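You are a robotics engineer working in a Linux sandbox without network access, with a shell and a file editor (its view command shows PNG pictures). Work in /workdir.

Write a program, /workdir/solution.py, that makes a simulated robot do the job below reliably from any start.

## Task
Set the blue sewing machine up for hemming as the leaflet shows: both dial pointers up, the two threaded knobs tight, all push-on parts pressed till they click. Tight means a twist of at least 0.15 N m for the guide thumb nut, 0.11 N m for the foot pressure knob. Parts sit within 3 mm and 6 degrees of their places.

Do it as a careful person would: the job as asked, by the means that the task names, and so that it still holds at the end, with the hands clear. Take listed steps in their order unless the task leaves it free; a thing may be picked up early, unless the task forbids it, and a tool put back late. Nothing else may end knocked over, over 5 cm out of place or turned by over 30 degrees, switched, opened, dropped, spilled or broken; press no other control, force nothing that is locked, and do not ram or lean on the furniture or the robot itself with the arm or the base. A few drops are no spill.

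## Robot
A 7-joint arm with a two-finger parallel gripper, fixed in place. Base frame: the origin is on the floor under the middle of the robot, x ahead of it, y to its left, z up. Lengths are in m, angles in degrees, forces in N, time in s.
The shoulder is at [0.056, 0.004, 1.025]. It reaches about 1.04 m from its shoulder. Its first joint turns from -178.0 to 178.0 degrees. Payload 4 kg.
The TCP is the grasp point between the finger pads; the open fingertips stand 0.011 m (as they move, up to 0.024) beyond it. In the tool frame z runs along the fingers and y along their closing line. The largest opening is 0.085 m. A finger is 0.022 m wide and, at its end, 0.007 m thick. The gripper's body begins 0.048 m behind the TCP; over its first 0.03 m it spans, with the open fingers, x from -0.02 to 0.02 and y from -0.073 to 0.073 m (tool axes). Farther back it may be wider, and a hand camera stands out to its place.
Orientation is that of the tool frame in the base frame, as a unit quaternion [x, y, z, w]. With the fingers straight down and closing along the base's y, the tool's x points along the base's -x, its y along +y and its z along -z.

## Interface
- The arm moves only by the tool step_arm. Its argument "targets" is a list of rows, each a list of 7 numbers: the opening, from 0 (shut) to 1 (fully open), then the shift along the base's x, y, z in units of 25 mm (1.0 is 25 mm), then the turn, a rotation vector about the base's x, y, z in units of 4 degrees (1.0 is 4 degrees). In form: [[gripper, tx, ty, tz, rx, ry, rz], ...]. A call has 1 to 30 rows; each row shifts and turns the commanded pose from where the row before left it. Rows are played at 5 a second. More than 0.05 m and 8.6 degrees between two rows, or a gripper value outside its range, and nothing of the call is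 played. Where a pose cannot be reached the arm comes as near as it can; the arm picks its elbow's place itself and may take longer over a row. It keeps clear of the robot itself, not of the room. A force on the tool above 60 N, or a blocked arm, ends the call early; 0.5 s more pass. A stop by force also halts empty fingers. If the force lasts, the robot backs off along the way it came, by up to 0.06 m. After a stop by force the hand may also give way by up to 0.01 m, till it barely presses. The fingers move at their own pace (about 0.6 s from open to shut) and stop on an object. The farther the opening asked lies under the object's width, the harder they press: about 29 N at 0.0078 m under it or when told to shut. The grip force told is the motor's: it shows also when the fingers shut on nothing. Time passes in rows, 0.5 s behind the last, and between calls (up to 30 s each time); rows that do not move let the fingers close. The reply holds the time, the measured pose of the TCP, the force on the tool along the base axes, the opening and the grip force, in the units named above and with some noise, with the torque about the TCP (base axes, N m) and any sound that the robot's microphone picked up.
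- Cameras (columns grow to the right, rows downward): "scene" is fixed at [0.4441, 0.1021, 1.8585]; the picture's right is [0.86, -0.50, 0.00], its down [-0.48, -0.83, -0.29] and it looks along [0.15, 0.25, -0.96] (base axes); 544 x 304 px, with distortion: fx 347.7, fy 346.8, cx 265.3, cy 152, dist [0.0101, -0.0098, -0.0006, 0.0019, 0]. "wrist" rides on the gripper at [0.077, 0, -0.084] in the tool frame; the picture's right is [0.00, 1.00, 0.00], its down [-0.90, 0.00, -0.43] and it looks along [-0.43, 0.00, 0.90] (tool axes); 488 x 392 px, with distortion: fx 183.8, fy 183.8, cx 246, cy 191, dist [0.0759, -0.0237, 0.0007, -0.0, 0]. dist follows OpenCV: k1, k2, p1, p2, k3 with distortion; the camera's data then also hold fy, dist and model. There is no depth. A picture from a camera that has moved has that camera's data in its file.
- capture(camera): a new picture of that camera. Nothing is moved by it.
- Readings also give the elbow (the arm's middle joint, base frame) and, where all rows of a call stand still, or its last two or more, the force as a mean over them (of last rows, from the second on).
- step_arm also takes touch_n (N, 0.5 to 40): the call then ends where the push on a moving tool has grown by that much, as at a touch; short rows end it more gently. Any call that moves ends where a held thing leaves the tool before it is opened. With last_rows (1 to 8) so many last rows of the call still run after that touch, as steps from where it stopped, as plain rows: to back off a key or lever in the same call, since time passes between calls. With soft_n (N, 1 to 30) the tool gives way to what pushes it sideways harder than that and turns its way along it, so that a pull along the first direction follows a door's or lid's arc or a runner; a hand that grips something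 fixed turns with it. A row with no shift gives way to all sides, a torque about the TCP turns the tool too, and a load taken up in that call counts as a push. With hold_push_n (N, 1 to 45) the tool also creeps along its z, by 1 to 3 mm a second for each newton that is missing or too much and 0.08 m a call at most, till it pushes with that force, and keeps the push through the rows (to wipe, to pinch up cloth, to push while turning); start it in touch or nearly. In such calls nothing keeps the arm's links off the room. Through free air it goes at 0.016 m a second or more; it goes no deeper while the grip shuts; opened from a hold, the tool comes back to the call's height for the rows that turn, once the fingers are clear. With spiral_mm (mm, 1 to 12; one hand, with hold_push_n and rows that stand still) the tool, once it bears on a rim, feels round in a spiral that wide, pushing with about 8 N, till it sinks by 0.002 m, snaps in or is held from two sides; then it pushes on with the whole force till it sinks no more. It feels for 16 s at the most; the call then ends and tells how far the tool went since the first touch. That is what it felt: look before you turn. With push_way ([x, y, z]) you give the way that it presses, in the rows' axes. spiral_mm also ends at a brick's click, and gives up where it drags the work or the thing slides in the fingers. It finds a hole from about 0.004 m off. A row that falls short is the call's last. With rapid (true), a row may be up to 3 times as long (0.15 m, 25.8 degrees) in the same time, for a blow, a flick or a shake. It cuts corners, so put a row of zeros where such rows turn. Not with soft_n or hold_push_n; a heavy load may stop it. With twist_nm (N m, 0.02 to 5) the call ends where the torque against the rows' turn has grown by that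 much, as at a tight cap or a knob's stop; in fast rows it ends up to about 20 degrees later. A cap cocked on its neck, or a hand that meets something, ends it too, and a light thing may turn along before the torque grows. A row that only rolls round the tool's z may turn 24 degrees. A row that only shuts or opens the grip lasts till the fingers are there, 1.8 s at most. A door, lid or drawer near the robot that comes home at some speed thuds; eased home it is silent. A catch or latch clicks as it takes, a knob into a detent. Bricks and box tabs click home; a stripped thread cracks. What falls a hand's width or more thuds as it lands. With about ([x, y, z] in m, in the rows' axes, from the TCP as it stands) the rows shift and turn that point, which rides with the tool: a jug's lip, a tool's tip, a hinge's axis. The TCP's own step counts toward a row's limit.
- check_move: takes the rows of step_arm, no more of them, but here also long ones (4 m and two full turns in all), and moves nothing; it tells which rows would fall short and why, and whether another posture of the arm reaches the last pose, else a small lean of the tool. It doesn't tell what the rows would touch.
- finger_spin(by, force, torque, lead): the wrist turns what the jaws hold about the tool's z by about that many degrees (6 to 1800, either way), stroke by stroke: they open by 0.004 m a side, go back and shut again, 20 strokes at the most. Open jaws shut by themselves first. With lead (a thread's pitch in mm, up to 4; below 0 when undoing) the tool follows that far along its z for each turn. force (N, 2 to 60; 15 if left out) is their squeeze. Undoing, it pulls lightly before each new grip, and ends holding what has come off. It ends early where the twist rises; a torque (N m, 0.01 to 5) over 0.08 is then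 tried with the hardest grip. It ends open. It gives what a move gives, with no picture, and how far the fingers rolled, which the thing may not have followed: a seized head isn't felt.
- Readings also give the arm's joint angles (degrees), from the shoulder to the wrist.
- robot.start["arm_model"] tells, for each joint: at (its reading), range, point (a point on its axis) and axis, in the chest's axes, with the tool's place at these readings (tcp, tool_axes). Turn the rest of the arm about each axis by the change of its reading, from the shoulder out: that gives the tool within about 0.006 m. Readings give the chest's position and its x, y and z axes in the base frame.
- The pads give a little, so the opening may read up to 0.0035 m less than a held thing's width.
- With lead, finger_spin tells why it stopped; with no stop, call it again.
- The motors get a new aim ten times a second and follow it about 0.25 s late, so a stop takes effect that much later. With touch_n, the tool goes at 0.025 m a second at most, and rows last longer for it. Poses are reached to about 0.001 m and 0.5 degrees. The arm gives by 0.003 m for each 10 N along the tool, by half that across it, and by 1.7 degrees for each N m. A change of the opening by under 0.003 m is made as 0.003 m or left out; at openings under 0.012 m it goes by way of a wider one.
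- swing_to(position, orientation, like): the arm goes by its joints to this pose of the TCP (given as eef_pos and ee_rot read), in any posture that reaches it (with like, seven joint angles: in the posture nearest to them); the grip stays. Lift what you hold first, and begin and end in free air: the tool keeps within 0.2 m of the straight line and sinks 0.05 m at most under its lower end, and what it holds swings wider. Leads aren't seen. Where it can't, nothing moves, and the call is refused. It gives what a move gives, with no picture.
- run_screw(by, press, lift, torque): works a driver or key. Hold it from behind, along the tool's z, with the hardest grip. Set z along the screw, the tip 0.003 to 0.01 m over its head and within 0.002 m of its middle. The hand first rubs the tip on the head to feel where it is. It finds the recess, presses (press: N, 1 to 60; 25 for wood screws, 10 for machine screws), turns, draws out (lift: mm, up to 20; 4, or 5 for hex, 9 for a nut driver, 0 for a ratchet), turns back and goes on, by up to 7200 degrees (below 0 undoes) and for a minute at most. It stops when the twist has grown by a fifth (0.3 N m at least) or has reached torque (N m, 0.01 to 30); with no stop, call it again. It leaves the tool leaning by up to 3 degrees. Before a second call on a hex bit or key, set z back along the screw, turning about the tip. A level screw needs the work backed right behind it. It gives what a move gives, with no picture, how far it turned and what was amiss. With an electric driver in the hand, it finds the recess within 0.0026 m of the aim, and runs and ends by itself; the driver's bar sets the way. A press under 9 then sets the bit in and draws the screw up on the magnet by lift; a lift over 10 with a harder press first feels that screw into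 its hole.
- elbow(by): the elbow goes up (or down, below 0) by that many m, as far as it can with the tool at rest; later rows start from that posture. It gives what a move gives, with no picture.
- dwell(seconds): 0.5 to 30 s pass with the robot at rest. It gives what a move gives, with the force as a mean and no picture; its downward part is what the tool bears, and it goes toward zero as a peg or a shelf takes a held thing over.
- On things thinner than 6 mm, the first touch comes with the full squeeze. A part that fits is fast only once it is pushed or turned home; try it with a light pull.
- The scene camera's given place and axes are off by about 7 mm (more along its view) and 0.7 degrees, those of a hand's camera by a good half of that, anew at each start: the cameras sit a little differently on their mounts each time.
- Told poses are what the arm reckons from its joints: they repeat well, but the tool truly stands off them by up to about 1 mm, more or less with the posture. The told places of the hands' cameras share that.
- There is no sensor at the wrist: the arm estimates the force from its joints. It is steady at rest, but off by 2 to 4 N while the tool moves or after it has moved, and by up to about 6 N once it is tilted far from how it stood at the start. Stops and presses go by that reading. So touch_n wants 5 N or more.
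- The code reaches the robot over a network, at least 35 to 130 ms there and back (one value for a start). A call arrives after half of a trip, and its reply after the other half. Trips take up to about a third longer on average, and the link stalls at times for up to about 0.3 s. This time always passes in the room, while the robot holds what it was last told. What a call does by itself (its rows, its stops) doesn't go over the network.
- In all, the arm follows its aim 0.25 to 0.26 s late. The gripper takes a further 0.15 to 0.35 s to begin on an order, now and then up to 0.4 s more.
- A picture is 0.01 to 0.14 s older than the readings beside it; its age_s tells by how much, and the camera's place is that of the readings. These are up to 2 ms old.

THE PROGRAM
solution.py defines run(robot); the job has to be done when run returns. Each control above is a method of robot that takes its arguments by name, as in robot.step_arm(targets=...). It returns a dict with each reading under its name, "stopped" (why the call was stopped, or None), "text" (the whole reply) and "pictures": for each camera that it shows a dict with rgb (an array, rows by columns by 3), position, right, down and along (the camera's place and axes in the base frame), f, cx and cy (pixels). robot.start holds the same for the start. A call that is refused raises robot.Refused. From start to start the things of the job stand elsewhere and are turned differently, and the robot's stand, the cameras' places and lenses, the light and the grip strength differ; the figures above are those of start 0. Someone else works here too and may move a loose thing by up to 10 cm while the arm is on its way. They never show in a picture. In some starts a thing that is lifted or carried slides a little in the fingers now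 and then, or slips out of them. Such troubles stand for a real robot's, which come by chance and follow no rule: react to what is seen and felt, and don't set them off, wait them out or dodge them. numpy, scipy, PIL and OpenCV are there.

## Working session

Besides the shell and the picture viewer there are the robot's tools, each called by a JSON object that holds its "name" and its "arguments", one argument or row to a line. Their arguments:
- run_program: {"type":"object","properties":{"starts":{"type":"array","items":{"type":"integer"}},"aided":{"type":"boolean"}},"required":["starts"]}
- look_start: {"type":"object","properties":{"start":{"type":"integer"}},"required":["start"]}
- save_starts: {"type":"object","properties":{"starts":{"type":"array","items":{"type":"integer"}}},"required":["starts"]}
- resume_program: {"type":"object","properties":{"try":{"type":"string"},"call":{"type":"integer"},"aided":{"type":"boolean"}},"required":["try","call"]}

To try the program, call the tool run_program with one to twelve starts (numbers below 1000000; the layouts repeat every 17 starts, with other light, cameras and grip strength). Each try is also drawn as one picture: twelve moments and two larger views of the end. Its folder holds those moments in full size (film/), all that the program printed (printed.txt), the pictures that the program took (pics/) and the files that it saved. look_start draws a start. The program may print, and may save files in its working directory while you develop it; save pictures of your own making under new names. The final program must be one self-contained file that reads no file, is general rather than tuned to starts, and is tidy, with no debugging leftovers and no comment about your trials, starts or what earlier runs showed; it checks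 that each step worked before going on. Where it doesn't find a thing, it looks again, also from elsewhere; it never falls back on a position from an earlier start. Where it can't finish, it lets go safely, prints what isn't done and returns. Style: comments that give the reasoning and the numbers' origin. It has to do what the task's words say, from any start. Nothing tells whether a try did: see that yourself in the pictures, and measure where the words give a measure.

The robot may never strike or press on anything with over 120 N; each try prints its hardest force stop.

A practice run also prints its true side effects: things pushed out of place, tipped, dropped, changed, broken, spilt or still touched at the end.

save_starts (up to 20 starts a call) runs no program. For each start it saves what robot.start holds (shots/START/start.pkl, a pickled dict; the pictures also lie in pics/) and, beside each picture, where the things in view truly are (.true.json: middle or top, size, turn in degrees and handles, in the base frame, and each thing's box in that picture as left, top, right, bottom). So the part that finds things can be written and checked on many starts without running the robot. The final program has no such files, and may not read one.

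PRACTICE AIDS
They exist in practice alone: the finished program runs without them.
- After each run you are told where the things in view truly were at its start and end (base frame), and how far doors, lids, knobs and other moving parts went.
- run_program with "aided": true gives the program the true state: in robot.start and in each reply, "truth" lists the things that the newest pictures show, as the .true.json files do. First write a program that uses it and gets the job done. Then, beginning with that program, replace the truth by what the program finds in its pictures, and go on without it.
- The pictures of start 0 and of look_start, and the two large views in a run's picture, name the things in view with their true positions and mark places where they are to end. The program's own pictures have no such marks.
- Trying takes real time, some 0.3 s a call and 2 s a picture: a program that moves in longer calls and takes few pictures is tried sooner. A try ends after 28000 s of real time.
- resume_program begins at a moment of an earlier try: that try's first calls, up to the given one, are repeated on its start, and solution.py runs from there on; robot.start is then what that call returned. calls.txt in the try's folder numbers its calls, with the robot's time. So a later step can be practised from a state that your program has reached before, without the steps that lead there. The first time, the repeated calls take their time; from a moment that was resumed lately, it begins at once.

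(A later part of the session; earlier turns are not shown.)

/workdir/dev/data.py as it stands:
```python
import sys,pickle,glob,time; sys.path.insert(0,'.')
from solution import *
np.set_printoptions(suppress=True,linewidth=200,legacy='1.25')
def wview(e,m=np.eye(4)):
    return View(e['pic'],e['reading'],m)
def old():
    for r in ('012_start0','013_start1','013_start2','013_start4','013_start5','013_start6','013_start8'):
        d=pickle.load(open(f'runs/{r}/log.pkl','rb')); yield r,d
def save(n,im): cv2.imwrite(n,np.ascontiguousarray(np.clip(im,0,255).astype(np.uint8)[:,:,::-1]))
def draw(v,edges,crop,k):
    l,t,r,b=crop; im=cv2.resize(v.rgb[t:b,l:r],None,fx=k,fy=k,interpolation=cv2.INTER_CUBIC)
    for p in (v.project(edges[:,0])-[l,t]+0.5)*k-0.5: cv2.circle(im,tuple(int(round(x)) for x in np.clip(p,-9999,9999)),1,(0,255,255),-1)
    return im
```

```bash
cd /workdir && cat src/j_job* && cat dev/tail.py dev/xdrop.py
```

```text
# ------------------------------------------------------------------ the job

PITCH = 0.001  # of both threads, which are six turns long
STROKE_STEP = 7.5  # degrees a row
OVER_TOP = 0.002  # touches are planned to end this high, as the well's parts lie under its rim
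SEATED = 0.0025  # inside the 3 mm that are allowed; a touch is good to about 1 mm


class Job(Handler):
    """Fits the parts one after the other."""

    @property
    def clicked(self):
        return "snap" in self.heard

    def wiggle(self, axis, angle, force):
        """Turn the held part about its axis while leaning on it, which frees it where it binds."""
        middle = (self.tool @ inverse(self.carry.grasp))[:3, 3]
        self.play(np.tile(np.r_[0, 0, 0, axis * angle / 3], (3, 1)), hold_push_n=force,
                  push_way=(-axis).tolist(), about=(middle - self.tool[:3, 3]).tolist())

    def turn_in_hand(self):
        """How far the held dial has turned as its knurls settled between the pads."""
        dial, view = self.held, self.snap()
        pose = view.tool @ inverse(self.carry.grasp)
        found, share = align([view], dial.outline, pose, freedom(0.002, 0.002, 0, 0, 0, 0.06),
                             dial.at(pose), (4, 2.5, 1.5, 1.5))
        return heading((inverse(pose) @ found)[:3, 0]) if share > 0.3 else 0.0

    def insert(self, part):
        """Slide the held part onto its pin or into its socket, and let go of it."""
        approach, grasp = self.go_before(self.varied(self.carry.places)), self.carry.grasp
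        target, axis, entry = approach.tool @ inverse(grasp), unit(approach.way), part.entry - part.drop
        end = target @ turn(Z, -self.turn_in_hand() if part in DIALS else 0.0) @ grasp

        def left():
            return (self.tool[:3, 3] - end[:3, 3]) @ axis

        for width in (4, 7):
            if self.come_in(end, approach.way, 7, entry + 0.006, 0.004) > max(entry - 0.003, 0.002):
                self.bear(axis, 25 if part.clicks else 8, 10, spiral_mm=width)
            if self.clicked or left() < max(entry - 0.002, 0.002):
                break
        else:
            raise Trouble("it does not go in")
        if part.clicks:
            # Push fits need up to 24 N, and the force reading is up to 4 N off.
            for force in (12, 20, 27, 32):
                if not self.clicked:
                    self.bear(axis, force)
        else:
            # It may catch again on a shoulder farther down, or bind on one of two pins.
            for angle in (1.0, 2.0, 3.0) if part.keyed else (0.0,):
                if left() > 0.002:
                    self.bear(axis, 8, 10, spiral_mm=3)
                for share in (1, -2, 1) if angle else ():
                    if left() > 0.002:
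                        self.wiggle(axis, share * angle, 7)
            if left() > 0.006:
                raise Trouble("it sticks on its way down")
        if abs(self.force @ axis) > 5:
            self.bear(axis, 1, 4)  # a bent arm would spring forward as the fingers open
        self.fitted.append(part)
        self.let_go(target @ shift(-part.drop * Z))

    def touches(self, part):
        """The approaches that set the shut fingertips on a part that is on the machine."""
        x, z = part.feel
        along, aside = (x, 0.0) if part.keyed else (0.0, x)  # a round part can be felt all round
        tips = Hold(0.0, z + OVER_TOP, part.holds[0].sides, along, on_corner=True)
        choice = [Style(0.0, tips.sides, tips.grasps(lean, aside * np.sign(lean)), (lean / 40) ** 2)
                  for lean in LEANS if lean or not aside]
        options = listed(approaches(self, self.solids(but=part), self.places[part], 0.03, 0.0, choice))
        return self.varied(replace(option, cost=option.cost + self.miss(option.tool) / 0.02) for option in options)

    def feel(self, part, touch):
        """Set the fingertips on a part. Gives how much higher it stands than it should."""
        height = self.come_in(touch.tool, touch.way, 7, 0.018, OVER_TOP + 0.005) + OVER_TOP
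        if not -0.0035 < height < part.entry + 0.002:
            self.lose(part, self.places[part][:3, 3])
            raise Trouble("the fingertips do not feel it in its place")
        return height

    def take_off_again(self, part, height, reason):
        """Count a part that will not go home as a loose one, which lies this far over its seat."""
        self.fitted.remove(part)
        self.places[part] = self.places[part] @ shift(height * Z)
        raise Trouble(reason)

    def press_home(self, part):
        """Feel that a part is down; if it is not, press it till it clicks or rub it till it drops."""
        touch = self.go_before(self.touches(part))
        axis, height = unit(touch.way), self.feel(part, touch)
        for force in (14, 24, 32):
            if part.clicks and not self.clicked:
                self.bear(axis, force)
            elif not part.clicks and height > SEATED:
                self.bear(axis, force / 2, 10, spiral_mm=4)
                height = self.feel(part, touch)
        self.back_out()
        if not (self.clicked if part.clicks else height <= SEATED):
            self.take_off_again(part, height, "it does not go home")

    def stroke_plan(self, part):
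        """The longest turn that the hand can give a knob: the tool's poses along it, clockwise and
        with the knob right down, and the approach to the first of them."""
        seat, solids = self.machine @ part.seat, self.solids(but=part)
        # A leaning pad touches the most of a low knob with its corner just past the axis.
        hold = Hold(part.holds[0].width, part.height / 2 - 0.0037,
                    tuple(np.arange(180, -180, -STROKE_STEP)), on_corner=True)
        choice = [Style(hold.width, hold.sides, hold.grasps(lean, 0.001 * np.sign(lean)), (lean / 56) ** 2)
                  for lean in (0, -12, 12, -24, 24, 30, -36)]
        options = approaches(self, solids, seat, 0.03, PICK_PLAY, choice)
        for rows in range(12, 3, -1):
            runs = [[sides.get((first + k) % len(hold.sides)) for k in range(rows + 1)]
                    for sides in options.values() for first in sides]
            runs = [run for run in runs if all(run)]
            if runs:
                strokes = np.array([[approach.tool for approach in run] for run in runs])
                postures, costs = self.rate(solids, strokes[:, ::2])
                costs += [max(approach.cost for approach in run) for run in runs]
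                best = (costs + self.setbacks * self.chance.random(len(costs))).argmin()
                if costs[best] < 8 or (np.isfinite(costs[best]) and rows <= 6):
                    return strokes[best], replace(runs[best][0], posture=postures[best])
        raise Trouble("the hand has no room to turn it")

    def wind(self, stroke, approach, height, turns):
        """Turn a knob that stands `height` over its seat, stroke by stroke, following it down."""
        sweep, floor = STROKE_STEP * (len(stroke) - 1) / 360, min(height, 0.0)
        axis = np.zeros(3)  # where the knob is felt to be, against where it is thought to be

        def pull(planned):
            """A hand that grips the knob is drawn to its middle along the closing line."""
            closing = unit(planned[:3, 1] * [1, 1, 0])
            return closing * np.clip(closing @ (self.tool[:3, 3] - planned[:3, 3] - axis), -0.002, 0.002)

        self.go_before([approach])
        self.come_in(shift(height * Z) @ stroke[0], approach.way)
        for _ in range(int(np.ceil(turns / sweep))):
            begin = self.tool
            self.grip(0.0)
            axis += pull(stroke[0])
            heights = np.maximum(height - np.linspace(0, PITCH * sweep, len(stroke)), floor)
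            stopped = self.follow((shift(axis + heights[:, None] * Z) @ stroke)[1:], begin)
            if stopped and "left the tool" not in stopped:  # pads that slip may be taken for a loss
                raise Trouble("the hand was stopped as it turned")
            reached = np.argmin([angle_between(pose[:3, 1], self.tool[:3, 1]) for pose in stroke])
            axis += pull(stroke[reached])
            height = heights[reached]
            self.grip(approach.gap)
            self.follow(shift(axis + height * Z) @ stroke[np.r_[reached:0:-1, 0, 0]])
        self.back_out()

    def screw(self, part):
        """Run a knob down its thread and tighten it. The arm's torque reading is too rough to stop
        by, so the pads serve as a clutch: they slip on the knob at 0.17 N m or more. It is tight
        once it is down and the fingertips feel that a whole turn of the hand took it no lower."""
        stroke, approach = self.stroke_plan(part)
        touch = self.go_before(self.touches(part))
        height, idle = self.feel(part, touch), 0
        self.back_out()
        if height > part.drop + 0.003:
            self.take_off_again(part, height, "it is not on its thread")
        for _ in range(8):
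            self.wind(stroke, approach, height, max(height / PITCH, 1))
            self.go_before([touch])
            before, height = height, self.feel(part, touch)
            self.back_out()
            idle = idle + 1 if before - height < 0.35 * PITCH else 0
            if idle and height < idle * SEATED / 2:
                return
            if idle == 2:
                break
        raise Trouble("it does not run down its thread")

    def fit(self, part):
        """Bring a part to its seat from wherever it is by now, and check that it is home."""
        for _ in range(8):
            if part not in self.places:
                self.search(part)
            if part not in self.fitted and self.fetch(part):
                self.insert(part)
            if part in self.fitted:
                break
        else:
            raise Trouble("the hand cannot get at it")
        if part.twist:
            self.screw(part)
        elif part.feel and not (part.clicks and self.clicked):
            self.press_home(part)

    def get_clear(self):
        """After a setback: leave the narrow place, and put back what is still in the fingers."""
        if not self.held and self.opening == 0 and self.gap > 0.002:
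            self.grip(self.gap + RELEASE_PLAY)
        self.back_out()
        part = self.held
        if part:
            self.put_back()
            if self.setbacks > 1 and part in self.places:
                self.doubt(part)  # it may be upside down

    def withdraw(self):
        posture = high_posture(np.clip(self.joints[0], -100, 100), self.joints[6])
        if not self.travel(self.solids(), self.arm.forward(posture[None])[0][0], posture):
            self.straight(shift(0.03 * Z) @ self.tool, touch_n=8)
            raise Trouble("there is no free way for the arm")

    def see_through(self, name, step, *arguments):
        """Do a step, with more tries after setbacks. False if it could not be done."""
        self.heard = ""
        for self.setbacks in range(8):
            try:
                self.get_clear()
                step(*arguments)
                return True
            except (Trouble, self.robot.Refused) as trouble:
                print(f"{name}: {trouble}")
        return False

    def run(self):
        left = list(PARTS)
        if self.see_through("looking round", self.survey):
            while left and self.see_through(left[0].name, self.fit, left[0]):
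                left.pop(0)
            self.see_through("taking the hand away", self.withdraw)
        print("Not done: " + ", ".join(part.name for part in left) if left else "The machine is set up.")


def run(robot):
    Job(robot).run()

import pickle,re,traceback
np.set_printoptions(suppress=True,linewidth=200,legacy="1.25")
SKIP=True
class Tap:
    def __init__(s,robot,dev): s.r=robot; s.last=None; s.start=robot.start; s.Refused=robot.Refused; s.dev=dev
    def __getattr__(s,c):
        def f(**a):
            d=s.dev
            try: R=getattr(s.r,c)(**a)
            except s.Refused as e: d.note('REFUSED',c,str(e)[:60]); raise
            if c=='capture': s.last=R; return R
            t=[l for l in R['text'].split('\n') if not re.match(r'(time_s|eef_pos|ee_rot|wrist_force|torque|finger_gap|finger_force|joint angles|elbow|joints allow a turn about the tool.s z of|chest \w+|mean force):',l)]
            T=shift(R['eef_pos']); T[:3,:3]=Rotation.from_quat(R['ee_rot']).as_matrix()
            d.calls.append(dict(c=c,opt={k:v for k,v in a.items() if k not in('targets','like','position','orientation')},rows=a.get('targets'),pos=a.get('position'),like=a.get('like'),n=len(a.get('targets',[])),t=R['time_s'],tool=T,F=R['wrist_force'],T=R['torque'],gap=R['finger_gap'],ff=R['finger_force'],text=' '.join(t),stack='/'.join(d.stack),part=d.part and d.part.name,q=np.array(R['joint angles'])))
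            return R
        return f
class Dev(Job):
    def __init__(s,robot):
        super().__init__(Tap(robot,s)); s.log=[]; s.calls=[]; s.stack=['s']; s.part=None; s.lines=[]; s.sights=[]
    def note(s,*a): s.lines.append(f"{s.reading['time_s']:.0f} "+' '.join(map(str,a)))
    def snap(s):
        v=super().snap(); r=s.robot.last
        s.log.append(dict(tag='/'.join(s.stack),part=s.part and s.part.name,pic=r['pictures']['wrist'],reading={k:v for k,v in s.reading.items() if k!='pictures'},truth=r.get('truth'),places={p.name:T for p,T in s.places.items()},held=s.held and s.held.name,grasp=s.held and s.carry.grasp,fitted=[p.name for p in s.fitted]))
        v.index=len(s.log)-1
        return v
    def truth(s,p):
        for e in s.log[::-1][:20]:
            if 'search' not in e['tag']: return None
            t=next((t for t in e['truth'] or [] if t['name']==p.name),None)
            if t: return t
    def fit(s,p):
        s.part=p
        try: super().fit(p)
        except Trouble as t:
            s.note('TROUBLE',p.name,t)
            if SKIP and 'not found' in str(t): print('SKIP',p.name); return
            raise
        s.stack.append('check'); s.snap(); s.stack.pop()
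    def see_through(s,name,*a):
        r=super().see_through(name,*a)
        if not r: print('FAILED',name)
        return r or SKIP
    def feel(s,p,t):
        h=super().feel(p,t); s.note('HEIGHT',p.name,round(h*1e3,1)); return h
    def turn_in_hand(s):
        a=super().turn_in_hand(); s.note('TURN',s.held.name,round(a,1)); return a
    def look_again(s,p,e):
        r=super().look_again(p,e)
        if r: s.log[-1]['earlier']=e.index
        return r
    def sight(s,p,views,where,within):
        b=super().sight(p,views,where,within); s.sights.append(dict(part=p.name,views=[v.index for v in views],where=where,within=within,P=b.pose@b.part.inner,score=b.score,t=s.reading['time_s'],truth=s.truth(p))); P=inverse(s.machine)@b.pose@b.part.inner
        s.note('SIGHT',p.name,len(views),(P[:3,3]*1e3).round(),f"t{angle_between(P[:3,2],Z):.0f} s{b.score:.2f}"); return b
def wrap_(name):
    f=getattr(Dev,name)
    def g(s,*a,**k):
        s.stack.append(name)
        try: return f(s,*a,**k)
        finally: s.stack.pop()
    setattr(Dev,name,g)
for n_ in ('pick','insert','press_home','feel','screw','wind','search','put_down','drag_cover','make_way','travel','get_clear'): wrap_(n_)
DEV=Dev
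def run(robot):
    d=DEV(robot)
    try: d.run()
    except Exception as e: print(d.part and d.part.name,traceback.format_exc()[-500:])
    finally: pickle.dump(dict(log=d.log,calls=d.calls,lines=d.lines,sights=d.sights,first={p.name:T for p,T in d.first_places.items()},machine=d.machine,mount=d.mount,table=d.table,start={k:v for k,v in robot.start.items() if k!='pictures'}),open('log.pkl','wb'))

class XDrop(Dev):
    """practice only: lets chosen parts go somewhere on their first carry; no screwing"""
    def __init__(s,r):
        super().__init__(r); s.todo=None; s.fuse=None
    def screw(s,p): pass
    def insert(s,p):
        if s.todo is None:
            s.rng=np.random.default_rng(int(abs(s.machine[0,3])*1e6)); w=np.array([WEIGHT.get(q.name,1.) for q in PARTS])
            s.todo=list(s.rng.choice(PARTS,NDROP,replace=False,p=w/w.sum()))
        if p in s.todo: s.todo.remove(p); s.fuse=s.rng.choice([0,1,1,2,2,3,4])
        try: super().insert(p)
        finally: s.fuse=None
    def call(s,control,**a):
        if s.fuse is not None and s.held and 'travel' in s.stack:
            s.fuse-=1
            if s.fuse<0:
                s.fuse=None; P=inverse(s.machine)@s.tool@inverse(s.carry.grasp); s.note('DROP',s.held.name,(P[:3,3]*1e3).round(),round(angle_between(P[:3,2],Z)))
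                way=-s.tool[:3,3]+apply(s.machine,[-.05,-.15,0]); way=unit(way*[1,1,0])*0+s.rng.normal(size=3)*[.15,.15,0]+[0,0,.2]; spin=s.rng.normal(size=3)*.25
                return super().call('step_arm',targets=[[(s.carry.width+.006)/OPEN,*way,*spin]]*4)
        return super().call(control,**a)
NDROP=6; WEIGHT={'thread guide post':5,'bare steel bobbin':5,'hem guide':4,'bobbin cover':3,'spool cap':2,'top cover':.5,'spool felt':.5}
DEV=XDrop
```

```bash
cd /workdir && cat dev/no.py && export OMP_NUM_THREADS=1 OPENBLAS_NUM_THREADS=1 && python3 dev/no.py 035 2>&1 | cut -c1-170 | grep -v "SIGHT\|HEIGHT\|TURN" | head -230
```

```text
# no.py run [starts] : notes of each try, short
from lg import *
for f in sorted(glob.glob(f'runs/{sys.argv[1]}_start*/log.pkl')):
    n=f.split('start')[1][:-8]
    if len(sys.argv)>2 and n not in sys.argv[2:]: continue
    d=pickle.load(open(f,'rb')); out=[]; last=None
    for l in d['lines']:
        w=l.split()
        if w[1] in('HEIGHT','TURN'):
            k=' '.join(w[2:-1]); out.append((f"| {k.split()[-1] if k!='wound bobbin' else 'bob'} " if k!=last else '')+w[-1]); last=k
        elif w[1]!='REFUSED': out.append('\n   '+l[:90]); last=None
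    print(n,f"g{np.median([c['ff'] for c in d['calls'] if c['ff']>15]):.0f}",' '.join(out))
numpy/_core/fromnumeric.py:3860: RuntimeWarning: Mean of empty slice.
  return _methods._mean(a, axis=axis, dtype=dtype,
numpy/_core/_methods.py:144: RuntimeWarning: invalid value encountered in s
  ret = ret.dtype.type(ret / rcount)
46 gnan 
47 g35 
   190 TROUBLE bobbin case it slipped out of the fingers 
   424 TROUBLE bobbin cover it slipped out of the fingers 
   734 TROUBLE length dial it slipped out of the fingers 
   798 DROP length dial [103. -95. 116.] 85 
   800 TROUBLE length dial it slipped out of the fingers 
   1004 TROUBLE length dial it was not found | dial -2.8 
   1155 DROP small handwheel [-256. -134.   75.] 1 
   1157 TROUBLE small handwheel it slipped out of the fingers 
   1289 TROUBLE top cover it slipped out of the fingers 
   1515 DROP thread guide post [-309.    2.  263.] 0 
   1517 TROUBLE thread guide post it slipped out of the fingers 
   1775 DROP tension wheel [  78. -167.  205.] 0 
   1777 TROUBLE tension wheel it slipped out of the fingers 
   2088 DROP bare steel bobbin [ 278. -244.  205.] 0 
   2090 TROUBLE bare steel bobbin it slipped out of the fingers 
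   2536 TROUBLE spool felt it sticks on its way down 
   2692 DROP hemming thread spool [ 193. -174.  102.] 6 
   2694 TROUBLE hemming thread spool it slipped out of the fingers 
   2855 TROUBLE spool cap it slipped out of the fingers 
   2935 TROUBLE spool cap it slipped out of the fingers 
48 gnan 
49 g38 | case 0.1 | bob 0.0 
   323 DROP bobbin cover [-315.  -39.   68.] 0 
   327 TROUBLE bobbin cover it slipped out of the fingers 
   395 TROUBLE bobbin cover it slipped out of the fingers 
   509 DROP hem guide [-178. -153.   96.] 7 
   512 TROUBLE hem guide it slipped out of the fingers 
   979 DROP small handwheel [164. -12. 142.] 78 
   982 TROUBLE small handwheel it slipped out of the fingers 
   1178 DROP foot pressure knob [  40. -190.   91.] 0 
   1180 TROUBLE foot pressure knob it slipped out of the fingers 
   1254 TROUBLE foot pressure knob the fingers did not get hold of it 
   1389 DROP thread guide post [-323.   26.   63.] 0 
   1392 TROUBLE thread guide post it slipped out of the fingers 
   1525 DROP tension wheel [ 109. -132.  214.] 7 
   1528 TROUBLE tension wheel it slipped out of the fingers 
   1751 TROUBLE tension wheel the hand met something on its way 
   1852 TROUBLE tension wheel it slipped out of the fingers 
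   1960 TROUBLE tension wheel the hand met something on its way 
   2066 TROUBLE tension wheel it slipped out of the fingers 
   2164 TROUBLE tension wheel there is no free way for the arm
50 g35 | case 0.3 
   240 TROUBLE wound bobbin the fingers did not get hold of it 
   362 DROP bobbin cover [-405.  -80.   89.] 6 
   364 TROUBLE bobbin cover it slipped out of the fingers 
   466 DROP hem guide [-332. -231.   55.] 0 
   470 TROUBLE hem guide it slipped out of the fingers 
   615 DROP guide thumb nut [-227. -228.   57.] 13 
   617 TROUBLE guide thumb nut it slipped out of the fingers 
   680 TROUBLE guide thumb nut it slipped out of the fingers 
   871 DROP stitch dial [-76. 113. 247.] 0 
   873 TROUBLE stitch dial it slipped out of the fingers 
   1212 DROP thread guide post [-92.   0. 292.] 0 
   1214 TROUBLE thread guide post it slipped out of the fingers 
   1492 TROUBLE thread guide post the fingers did not get hold of it 
   1728 TROUBLE thread guide post it was not where it had been seen 
   1908 TROUBLE thread guide post it was not found 
   1941 TROUBLE tension wheel it slipped out of the fingers 
   2612 DROP bare steel bobbin [138. -89. 256.] 0 
   2615 TROUBLE bare steel bobbin it slipped out of the fingers 
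   2757 TROUBLE spool pin the hand fell short of its pose 
   3010 TROUBLE spool cap the fingertips do not feel it in its place 
   3235 TROUBLE spool cap the fingertips do not feel it in its place 
   3446 TROUBLE spool cap it was not found
52 g42 | case -0.5 | bob -0.4 
   338 DROP bobbin cover [-366.  -58.   96.] 7 
   340 TROUBLE bobbin cover it slipped out of the fingers 
   436 TROUBLE bobbin cover the hand cannot get at it 
   474 TROUBLE bobbin cover the hand cannot get at it 
   520 TROUBLE bobbin cover the hand cannot get at it 
   561 TROUBLE bobbin cover the hand cannot get at it 
   804 TROUBLE bobbin cover the fingertips do not feel it in its place 
   1086 TROUBLE bobbin cover the fingertips do not feel it in its place 
   1361 TROUBLE bobbin cover the fingertips do not feel it in its place | guide -0.3 
   1476 DROP length dial [ 258. -102.  150.] 0 
   1478 TROUBLE length dial it slipped out of the fingers 
   1725 DROP small handwheel [ 204. -158.   97.] 0 
   1727 TROUBLE small handwheel it slipped out of the fingers 
   2113 DROP bare steel bobbin [ 209. -106.  182.] 2 
   2115 TROUBLE bare steel bobbin it slipped out of the fingers 
   2233 DROP spool pin [-18. -61. 334.] 6 
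   2236 TROUBLE spool pin it slipped out of the fingers 
   2288 TROUBLE spool pin the hand cannot get at it 
   2423 TROUBLE spool pin the fingers did not get hold of it 
   2617 TROUBLE spool pin the fingertips do not feel it in its place 
   2917 DROP spool cap [ 81. -40. 288.] 3 
   2920 TROUBLE spool cap it slipped out of the fingers 
53 gnan 
54 g27 | case 0.9 | bob 0.4 
   315 TROUBLE bobbin cover it slipped out of the fingers 
   842 TROUBLE bobbin cover the hand cannot get at it 
   1194 TROUBLE bobbin cover it slipped out of the fingers 
   1623 TROUBLE bobbin cover the hand cannot get at it 
   2044 TROUBLE bobbin cover the hand cannot get at it 
   2469 TROUBLE bobbin cover the hand cannot get at it 
   2894 TROUBLE bobbin cover the hand cannot get at it 
   3324 TROUBLE bobbin cover the hand cannot get at it 
   3415 DROP hem guide [-404. -182.   56.] 11 
   3418 TROUBLE hem guide it slipped out of the fingers 
   3687 DROP stitch dial [  51. -135.  174.] 62 
   3689 TROUBLE stitch dial it slipped out of the fingers 
   3929 TROUBLE stitch dial it slipped out of the fingers 
   4379 DROP small handwheel [133.  92. 188.] 31 
   4381 TROUBLE small handwheel it slipped out of the fingers 
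   4718 DROP foot pressure knob [-176. -142.  212.] 0 
   4720 TROUBLE foot pressure knob it slipped out of the fingers 
   4813 TROUBLE foot pressure knob it slipped out of the fingers 
   5120 DROP thread guide post [-339.  -29.  264.] 0 
   5122 TROUBLE thread guide post it slipped out of the fingers 
   5289 TROUBLE thread guide post it was not found 
   5321 DROP tension wheel [228. -67.  56.] 0 
   5326 TROUBLE tension wheel it slipped out of the fingers 
   5657 TROUBLE hemming thread spool it has shifted
55 g36 | case 0.1 | bob 0.0 
   384 DROP hem guide [-293. -214.  106.] 0 
   388 TROUBLE hem guide it slipped out of the fingers 
   737 DROP small handwheel [-156. -152.  198.] 35 
   739 TROUBLE small handwheel it slipped out of the fingers 
   1584 TROUBLE small handwheel the hand cannot get at it 
   1883 DROP foot pressure knob [-63. -69. 251.] 2 
   1885 TROUBLE foot pressure knob it slipped out of the fingers 
   2046 TROUBLE foot pressure knob it has shifted 
   2068 TROUBLE foot pressure knob it has shifted 
   2412 DROP thread guide post [-286.  119.   63.] 0 
   2416 TROUBLE thread guide post it slipped out of the fingers 
   2618 DROP bare steel bobbin [151. -74. 220.] 3 
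   2620 TROUBLE bare steel bobbin it slipped out of the fingers 
57 g36 
   251 DROP bobbin case [-292.  -77.   88.] 0 
   253 TROUBLE bobbin case it slipped out of the fingers 
   486 DROP bobbin cover [-271. -166.   87.] 0 
   488 TROUBLE bobbin cover it slipped out of the fingers 
   659 DROP hem guide [-419. -119.   52.] 16 
   662 TROUBLE hem guide it slipped out of the fingers 
   933 TROUBLE stitch dial the fingers did not get hold of it 
   1413 DROP spool pin [-253.  -10.  107.] 0 
   1415 TROUBLE spool pin it slipped out of the fingers 
   1561 TROUBLE spool pin the hand cannot get at it 
   1794 DROP hemming thread spool [136. 142. 152.] 0 
   1796 TROUBLE hemming thread spool it slipped out of the fingers 
   1930 DROP spool cap [  6.  72. 304.] 0 
   1932 TROUBLE spool cap it slipped out of the fingers 
58 g39 | case 0.2 
   255 DROP wound bobbin [-149.  -90.  124.] 0 
   257 TROUBLE wound bobbin it slipped out of the fingers 
   329 TROUBLE wound bobbin the fingers did not get hold of it 
   401 TROUBLE wound bobbin the fingers did not get hold of it 
   478 TROUBLE wound bobbin the fingers did not get hold of it 
   675 TROUBLE wound bobbin it was not found 
   699 DROP bobbin cover [-296. -104.   81.] 0 
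   701 TROUBLE bobbin cover it slipped out of the fingers 
   838 DROP hem guide [ -74. -141.  111.] 13 
   841 TROUBLE hem guide it slipped out of the fingers 
   1416 DROP foot pressure knob [-142.   -2.  291.] 0 
   1418 TROUBLE foot pressure knob it slipped out of the fingers 
   1675 TROUBLE foot pressure knob the hand cannot get at it 
   1931 TROUBLE foot pressure knob it slipped out of the fingers 
   1931 TROUBLE foot pressure knob the hand cannot get at it 
   2170 TROUBLE foot pressure knob the hand cannot get at it 
   2228 TROUBLE foot pressure knob the hand cannot get at it 
   2318 TROUBLE foot pressure knob it has shifted 
   2386 DROP thread guide post [-92.   0. 293.] 0 
   2388 TROUBLE thread guide post it slipped out of the fingers 
   2635 TROUBLE thread guide post it was not where it had been seen 
   2816 TROUBLE thread guide post the hand cannot get at it 
   3000 TROUBLE thread guide post it was not found 
   3266 DROP hemming thread spool [159. 118.  54.] 0 
   3270 TROUBLE hemming thread spool it slipped out of the fingers 
   3295 TROUBLE hemming thread spool the hand cannot get at it 
   3340 TROUBLE hemming thread spool the hand cannot get at it 
   3390 TROUBLE hemming thread spool the hand cannot get at it 
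   3687 TROUBLE hemming thread spool the hand cannot get at it 
   3903 TROUBLE hemming thread spool the hand cannot get at it 
   4216 TROUBLE hemming thread spool it slipped out of the fingers 
   4415 TROUBLE hemming thread spool it was not found 
   4466 TROUBLE spool cap it slipped out of the fingers 
61 g26 | case -0.2 | bob -0.2 
   424 DROP hem guide [ 232. -139.   90.] 0 
   427 TROUBLE hem guide it slipped out of the fingers 
   606 DROP length dial [ 133. -214.   80.] 26 
   608 TROUBLE length dial it slipped out of the fingers 
   869 TROUBLE length dial it does not go home 
   920 TROUBLE length dial the hand cannot get at it 
   956 TROUBLE length dial the hand cannot get at it 
   1182 TROUBLE length dial it was not found | dial 3.5 | cover -0.2 
   1374 DROP foot pressure knob [ 128. -156.  256.] 0 
   1376 TROUBLE foot pressure knob it slipped out of the fingers 
   1984 DROP thread guide post [-300.  -76.  162.] 0 
   1986 TROUBLE thread guide post it slipped out of the fingers 
   2173 DROP bare steel bobbin [206.  35. 199.] 0 
   2176 TROUBLE bare steel bobbin it slipped out of the fingers 
   2347 TROUBLE bare steel bobbin it was not where it had been seen 
   2563 TROUBLE bare steel bobbin the hand cannot get at it 
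   2645 TROUBLE bare steel bobbin the fingers met something above it 
   2907 TROUBLE bare steel bobbin it was not where it had been seen 
   3094 TROUBLE bare steel bobbin it was not where it had been seen 
   3309 TROUBLE bare steel bobbin it has shifted 
   3309 TROUBLE bare steel bobbin the hand cannot get at it 
   3384 DROP spool felt [-176. -143.  106.] 1 
   3386 TROUBLE spool felt it slipped out of the fingers 
   3616 TROUBLE spool cap the fingers met something above it 
   3828 TROUBLE spool cap the fingers met something above it 
   3961 TROUBLE spool cap the hand cannot get at it 
   4212 TROUBLE spool cap the fingers met something above it 
   4432 TROUBLE spool cap the fingers met something above it 
   4640 TROUBLE spool cap the fingers did not get hold of it 
   4851 TROUBLE spool cap the hand cannot get at it 
   5027 TROUBLE spool cap it was not found
```

```bash
cd /workdir && export OMP_NUM_THREADS=1 OPENBLAS_NUM_THREADS=1 && cat dev/lg.py && python3 dev/lg.py 035 49 tension . 2000 2200 | cut -c1-200 | tail -32; python3 dev/lg.py 035 61 length . 780 880 | cut -c1-200 | tail -32
```

```text
# lg.py run start part [stack-regex] : calls of one part, in the machine frame
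from data import *
import re
byname={p.name:p for p in PARTS+(RACK,)}
def L(run,n): return pickle.load(open(glob.glob(f'runs/{run}_start{n}/log.pkl')[0],'rb'))
def tr(e,name):
    return next((t for t in e['truth'] or [] if t['name']==name),None)
def short(t):
    t=re.sub(r'; the commanded pose.*','',t); return t.replace('the force on the tool changed by as much as was asked','touch').replace('stopped in row','stop')[:110]
if __name__=='__main__':
    d=L(*sys.argv[1:3]); Mi=inverse(d['machine']); name=[k for k in byname if sys.argv[3] in k][0]; rx=sys.argv[4] if len(sys.argv)>4 else ''
    t0,t1=map(float,sys.argv[5:7]) if len(sys.argv)>5 else (0,1e9)
    ev=[(c['t'],0,c) for c in d['calls'] if c['part']==name]+[(e['reading']['time_s'],1,dict(e,i=i)) for i,e in enumerate(d['log']) if e['part']==name]
    for t,k,c in sorted(ev,key=lambda x:x[:2]):
        if not re.search(rx,c['tag'] if k else c['stack']) or not t0<=t<=t1: continue
        if k:
            T=tr(c,name); print(f"   pic{c['i']}",T and ((apply(Mi,T['centre'])*1e3).round(1),round(wrap(T['yaw']-heading(d['machine'][:3,0]))),T['tilt']))
        elif c['c']!='dwell':
            o=' '.join(f'{k[:5]}={v}' for k,v in c['opt'].items() if k not in('push_way','about'))
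            print(f"{t:.0f} {c['stack'].split('/')[-1][:6]} {c['c'][:2]}{c['n']} {o}",(apply(Mi,c['tool'][:3,3])*1e3).round(1),'F',(np.array(c['F'])@Mi[:3,:3].T).round(0).astype(int),f"Tz{c['T'][2]:.2f} g{c['gap']*1e3:.1f}",short(c['text']))
   pic108 (array([ 106.8, -535.7, -588.5]), -174, 90)
2097 travel sw0  [-128.9  -90.4  258.5] F [ 2  0 -2] Tz-0.02 g85.2 stops so far: 6, the hardest at 60 N
2099 travel sw0  [-100.5  -98.3  270.7] F [ 1 -1 -1] Tz-0.01 g85.2 stops so far: 6, the hardest at 60 N
2101 travel sw0  [ -74.2 -109.8  282. ] F [ 2  2 -1] Tz0.05 g85.2 stops so far: 6, the hardest at 60 N
2104 travel sw0  [ -51.6 -123.5  292.6] F [ 2  0 -1] Tz-0.08 g85.2 stops so far: 6, the hardest at 60 N
2106 travel sw0  [ -30.4 -139.   299.8] F [0 2 0] Tz-0.01 g85.2 stops so far: 6, the hardest at 60 N
   pic109 (array([ 106.8, -535.7, -588.5]), -174, 90)
2110 travel sw0  [ -69.6 -109.3  289. ] F [ 2  0 -2] Tz0.06 g85.2 stops so far: 6, the hardest at 60 N
2112 travel sw0  [-114.   -84.7  273.4] F [2 0 1] Tz0.14 g85.2 stops so far: 6, the hardest at 60 N
2114 travel sw0  [-165.3  -67.5  254. ] F [2 2 0] Tz0.00 g85.2 stops so far: 6, the hardest at 60 N
2116 travel sw0  [-220.1  -58.9  229.4] F [2 0 0] Tz-0.01 g85.2 stops so far: 6, the hardest at 60 N
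2118 travel st2  [-219.8  -59.2  179.5] F [ 0  0 -1] Tz-0.05 g85.2 stops so far: 6, the hardest at 60 N
2118 travel st1  [-219.8  -58.1  180. ] F [ 1  2 -2] Tz-0.04 g85.2 stops so far: 6, the hardest at 60 N
2119 travel st1  [-219.6  -59.2  178.6] F [ 1  3 -2] Tz-0.04 g85.2 stops so far: 6, the hardest at 60 N
   pic110 (array([ 106.8, -535.7, -588.5]), -174, 90)
2123 travel sw0  [-212.1 -128.6  188.2] F [ 0  1 -1] Tz0.08 g85.2 stops so far: 6, the hardest at 60 N
2125 travel sw0  [-193.  -199.9  188.7] F [ 0  2 -1] Tz0.00 g85.2 stops so far: 6, the hardest at 60 N
2127 travel sw0  [-162.3 -268.7  180. ] F [ 0 -1  0] Tz0.05 g85.2 stops so far: 6, the hardest at 60 N
2128 travel st1  [-161.7 -268.5  180.3] F [ 0 -1  0] Tz0.04 g85.2 stops so far: 6, the hardest at 60 N
   pic111 (array([ 106.8, -535.7, -588.5]), -174, 90)
2148 pick st1  [-161.7 -268.4  180.3] F [ 0 -1  0] Tz0.03 g33.6 stops so far: 6, the hardest at 60 N
2151 travel sw0  [-141.4 -203.3  175.2] F [ 1  1 -2] Tz0.18 g33.6 stops so far: 6, the hardest at 60 N
2153 travel sw0  [-56.1 -94.3 188.2] F [ 3  2 -3] Tz0.28 g33.6 stops so far: 6, the hardest at 60 N
2154 travel st2  [-67.5 -85.1 140.7] F [2 1 0] Tz0.09 g33.6 stops so far: 6, the hardest at 60 N
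2155 travel st1  [-66.6 -85.  141.2] F [ 0 -1  0] Tz0.05 g33.6 stops so far: 6, the hardest at 60 N
2156 travel st1  [-66.1 -84.8 141. ] F [ 2  0 -1] Tz0.15 g33.6 stops so far: 6, the hardest at 60 N
   pic112 (array([ 106.8, -535.7, -588.5]), -174, 90)
2160 pick st3 touch=16 [-66.  -85.8  97.2] F [ 1  1 -2] Tz0.16 g33.6 stops so far: 6, the hardest at 60 N
2160 pick st1 touch=16 [-65.6 -85.8  98.1] F [ 1  2 -2] Tz0.21 g33.6 stops so far: 6, the hardest at 60 N
2162 pick st4 touch=8 [-65.4 -85.9  85.2] F [ 1  0 -1] Tz-0.06 g33.6 stops so far: 6, the hardest at 60 N
2163 pick st1  [-65.6 -86.2  85.2] F [0 0 0] Tz0.03 g22.1 stops so far: 6, the hardest at 60 N
2164 pick st3  [-65.3 -86.4  87.9] F [ 2  0 -2] Tz0.11 g22.1 stops so far: 7, the hardest at 60 N stop 3: the force on the tool passed its limit at 60 N (the readings are 
818 pick st3  [ 158.5 -173.    81.6] F [ 2 -3  0] Tz-0.24 g42.4 
820 travel st2  [ 157.6 -172.3  132.3] F [ 1 -3  1] Tz-0.26 g42.4 
822 travel sw0  [ 135.  -149.4  143.8] F [ 3 -3  0] Tz-0.07 g42.4 
825 travel sw0  [ 117.3 -131.9  152.8] F [ 1 -2  0] Tz-0.09 g42.4 
827 travel sw0  [ 104.9 -121.9  157.5] F [ 2 -2  0] Tz0.07 g42.4 
830 travel sw0  [  96.9 -117.8  158.6] F [ 2 -1  1] Tz0.07 g42.4 
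832 travel sw0  [  93.8 -121.5  155.1] F [ 0 -1  0] Tz-0.04 g42.4 
835 travel sw0  [  93.5 -131.8  148. ] F [ 1 -1  0] Tz0.03 g42.4 
836 travel st2  [  80.3 -108.1  105.5] F [ 1 -2 -1] Tz0.02 g42.4 
836 travel st1  [  80.2 -109.   106. ] F [ 1 -1  0] Tz0.10 g42.4 
837 travel st1  [  79.2 -107.3  105.8] F [ 1 -1  0] Tz0.11 g42.4 
   pic51 (array([  75. , -101.7,   97.8]), 20, 57)
840 insert st1 touch=16 [ 80.4 -89.2 105.5] F [ 2 -2  0] Tz0.14 g42.4 
841 insert st1 touch=16 [ 80.4 -88.9 106. ] F [ 1 -1  0] Tz0.16 g42.4 
842 insert st6 touch=7 [ 79.7 -75.4 107. ] F [ 1 -2  0] Tz-0.04 g42.4 stop 6: touch
844 insert st5 hold_=12 [ 79.8 -75.3 107. ] F [  2 -12   4] Tz-0.04 g42.4 
846 insert st5 hold_=20 [ 79.8 -74.9 106.9] F [  2 -19   6] Tz-0.03 g42.4 
847 insert st5 hold_=27 [ 79.8 -66.5 105.5] F [  2 -22   5] Tz0.01 g42.4 
849 insert st5 hold_=32 [ 79.8 -66.5 105.5] F [  2 -33  10] Tz0.04 g42.4 
850 insert st4 hold_=1 [ 79.7 -66.8 106. ] F [ 2 -1  0] Tz0.25 g42.4 
852 insert st1  [ 80.1 -65.9 106.6] F [ 2 -2  0] Tz0.16 g48.8 
852 insert st2  [  80.2 -101.6  107.1] F [ 2  0 -1] Tz0.11 g48.8 
856 press_ st1  [  80.  -101.4  106.8] F [ 1  0 -1] Tz0.08 g0.0 
857 travel st2  [  93.  -127.4  148.6] F [ 2 -1  1] Tz0.15 g0.0 
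860 travel sw0  [  79.7 -121.2  101.9] F [ 1 -1 -1] Tz0.00 g0.0 
860 feel st1 touch=16 [  78.6 -108.9  102.3] F [ 1 -1  1] Tz0.13 g0.0 
861 feel st1 touch=16 [  79.6 -109.5  101.1] F [ 2 -2 -1] Tz0.06 g0.0 
863 feel st7 touch=7 [  79.8 -101.9  103.6] F [ 1 -2  2] Tz-0.07 g0.0 stop 5: touch
864 press_ st5 hold_=14 [  79.3 -101.   103.5] F [  3 -14   7] Tz0.20 g0.0 
866 press_ st5 hold_=24 [  79.6 -101.1  103.9] F [  3 -24  10] Tz0.24 g0.0 
868 press_ st5 hold_=32 [  79.6 -101.   104. ] F [  5 -32  13] Tz0.25 g0.0 
869 press_ st2  [  79.5 -116.7  101.6] F [ 2 -1  0] Tz0.14 g0.0 
```

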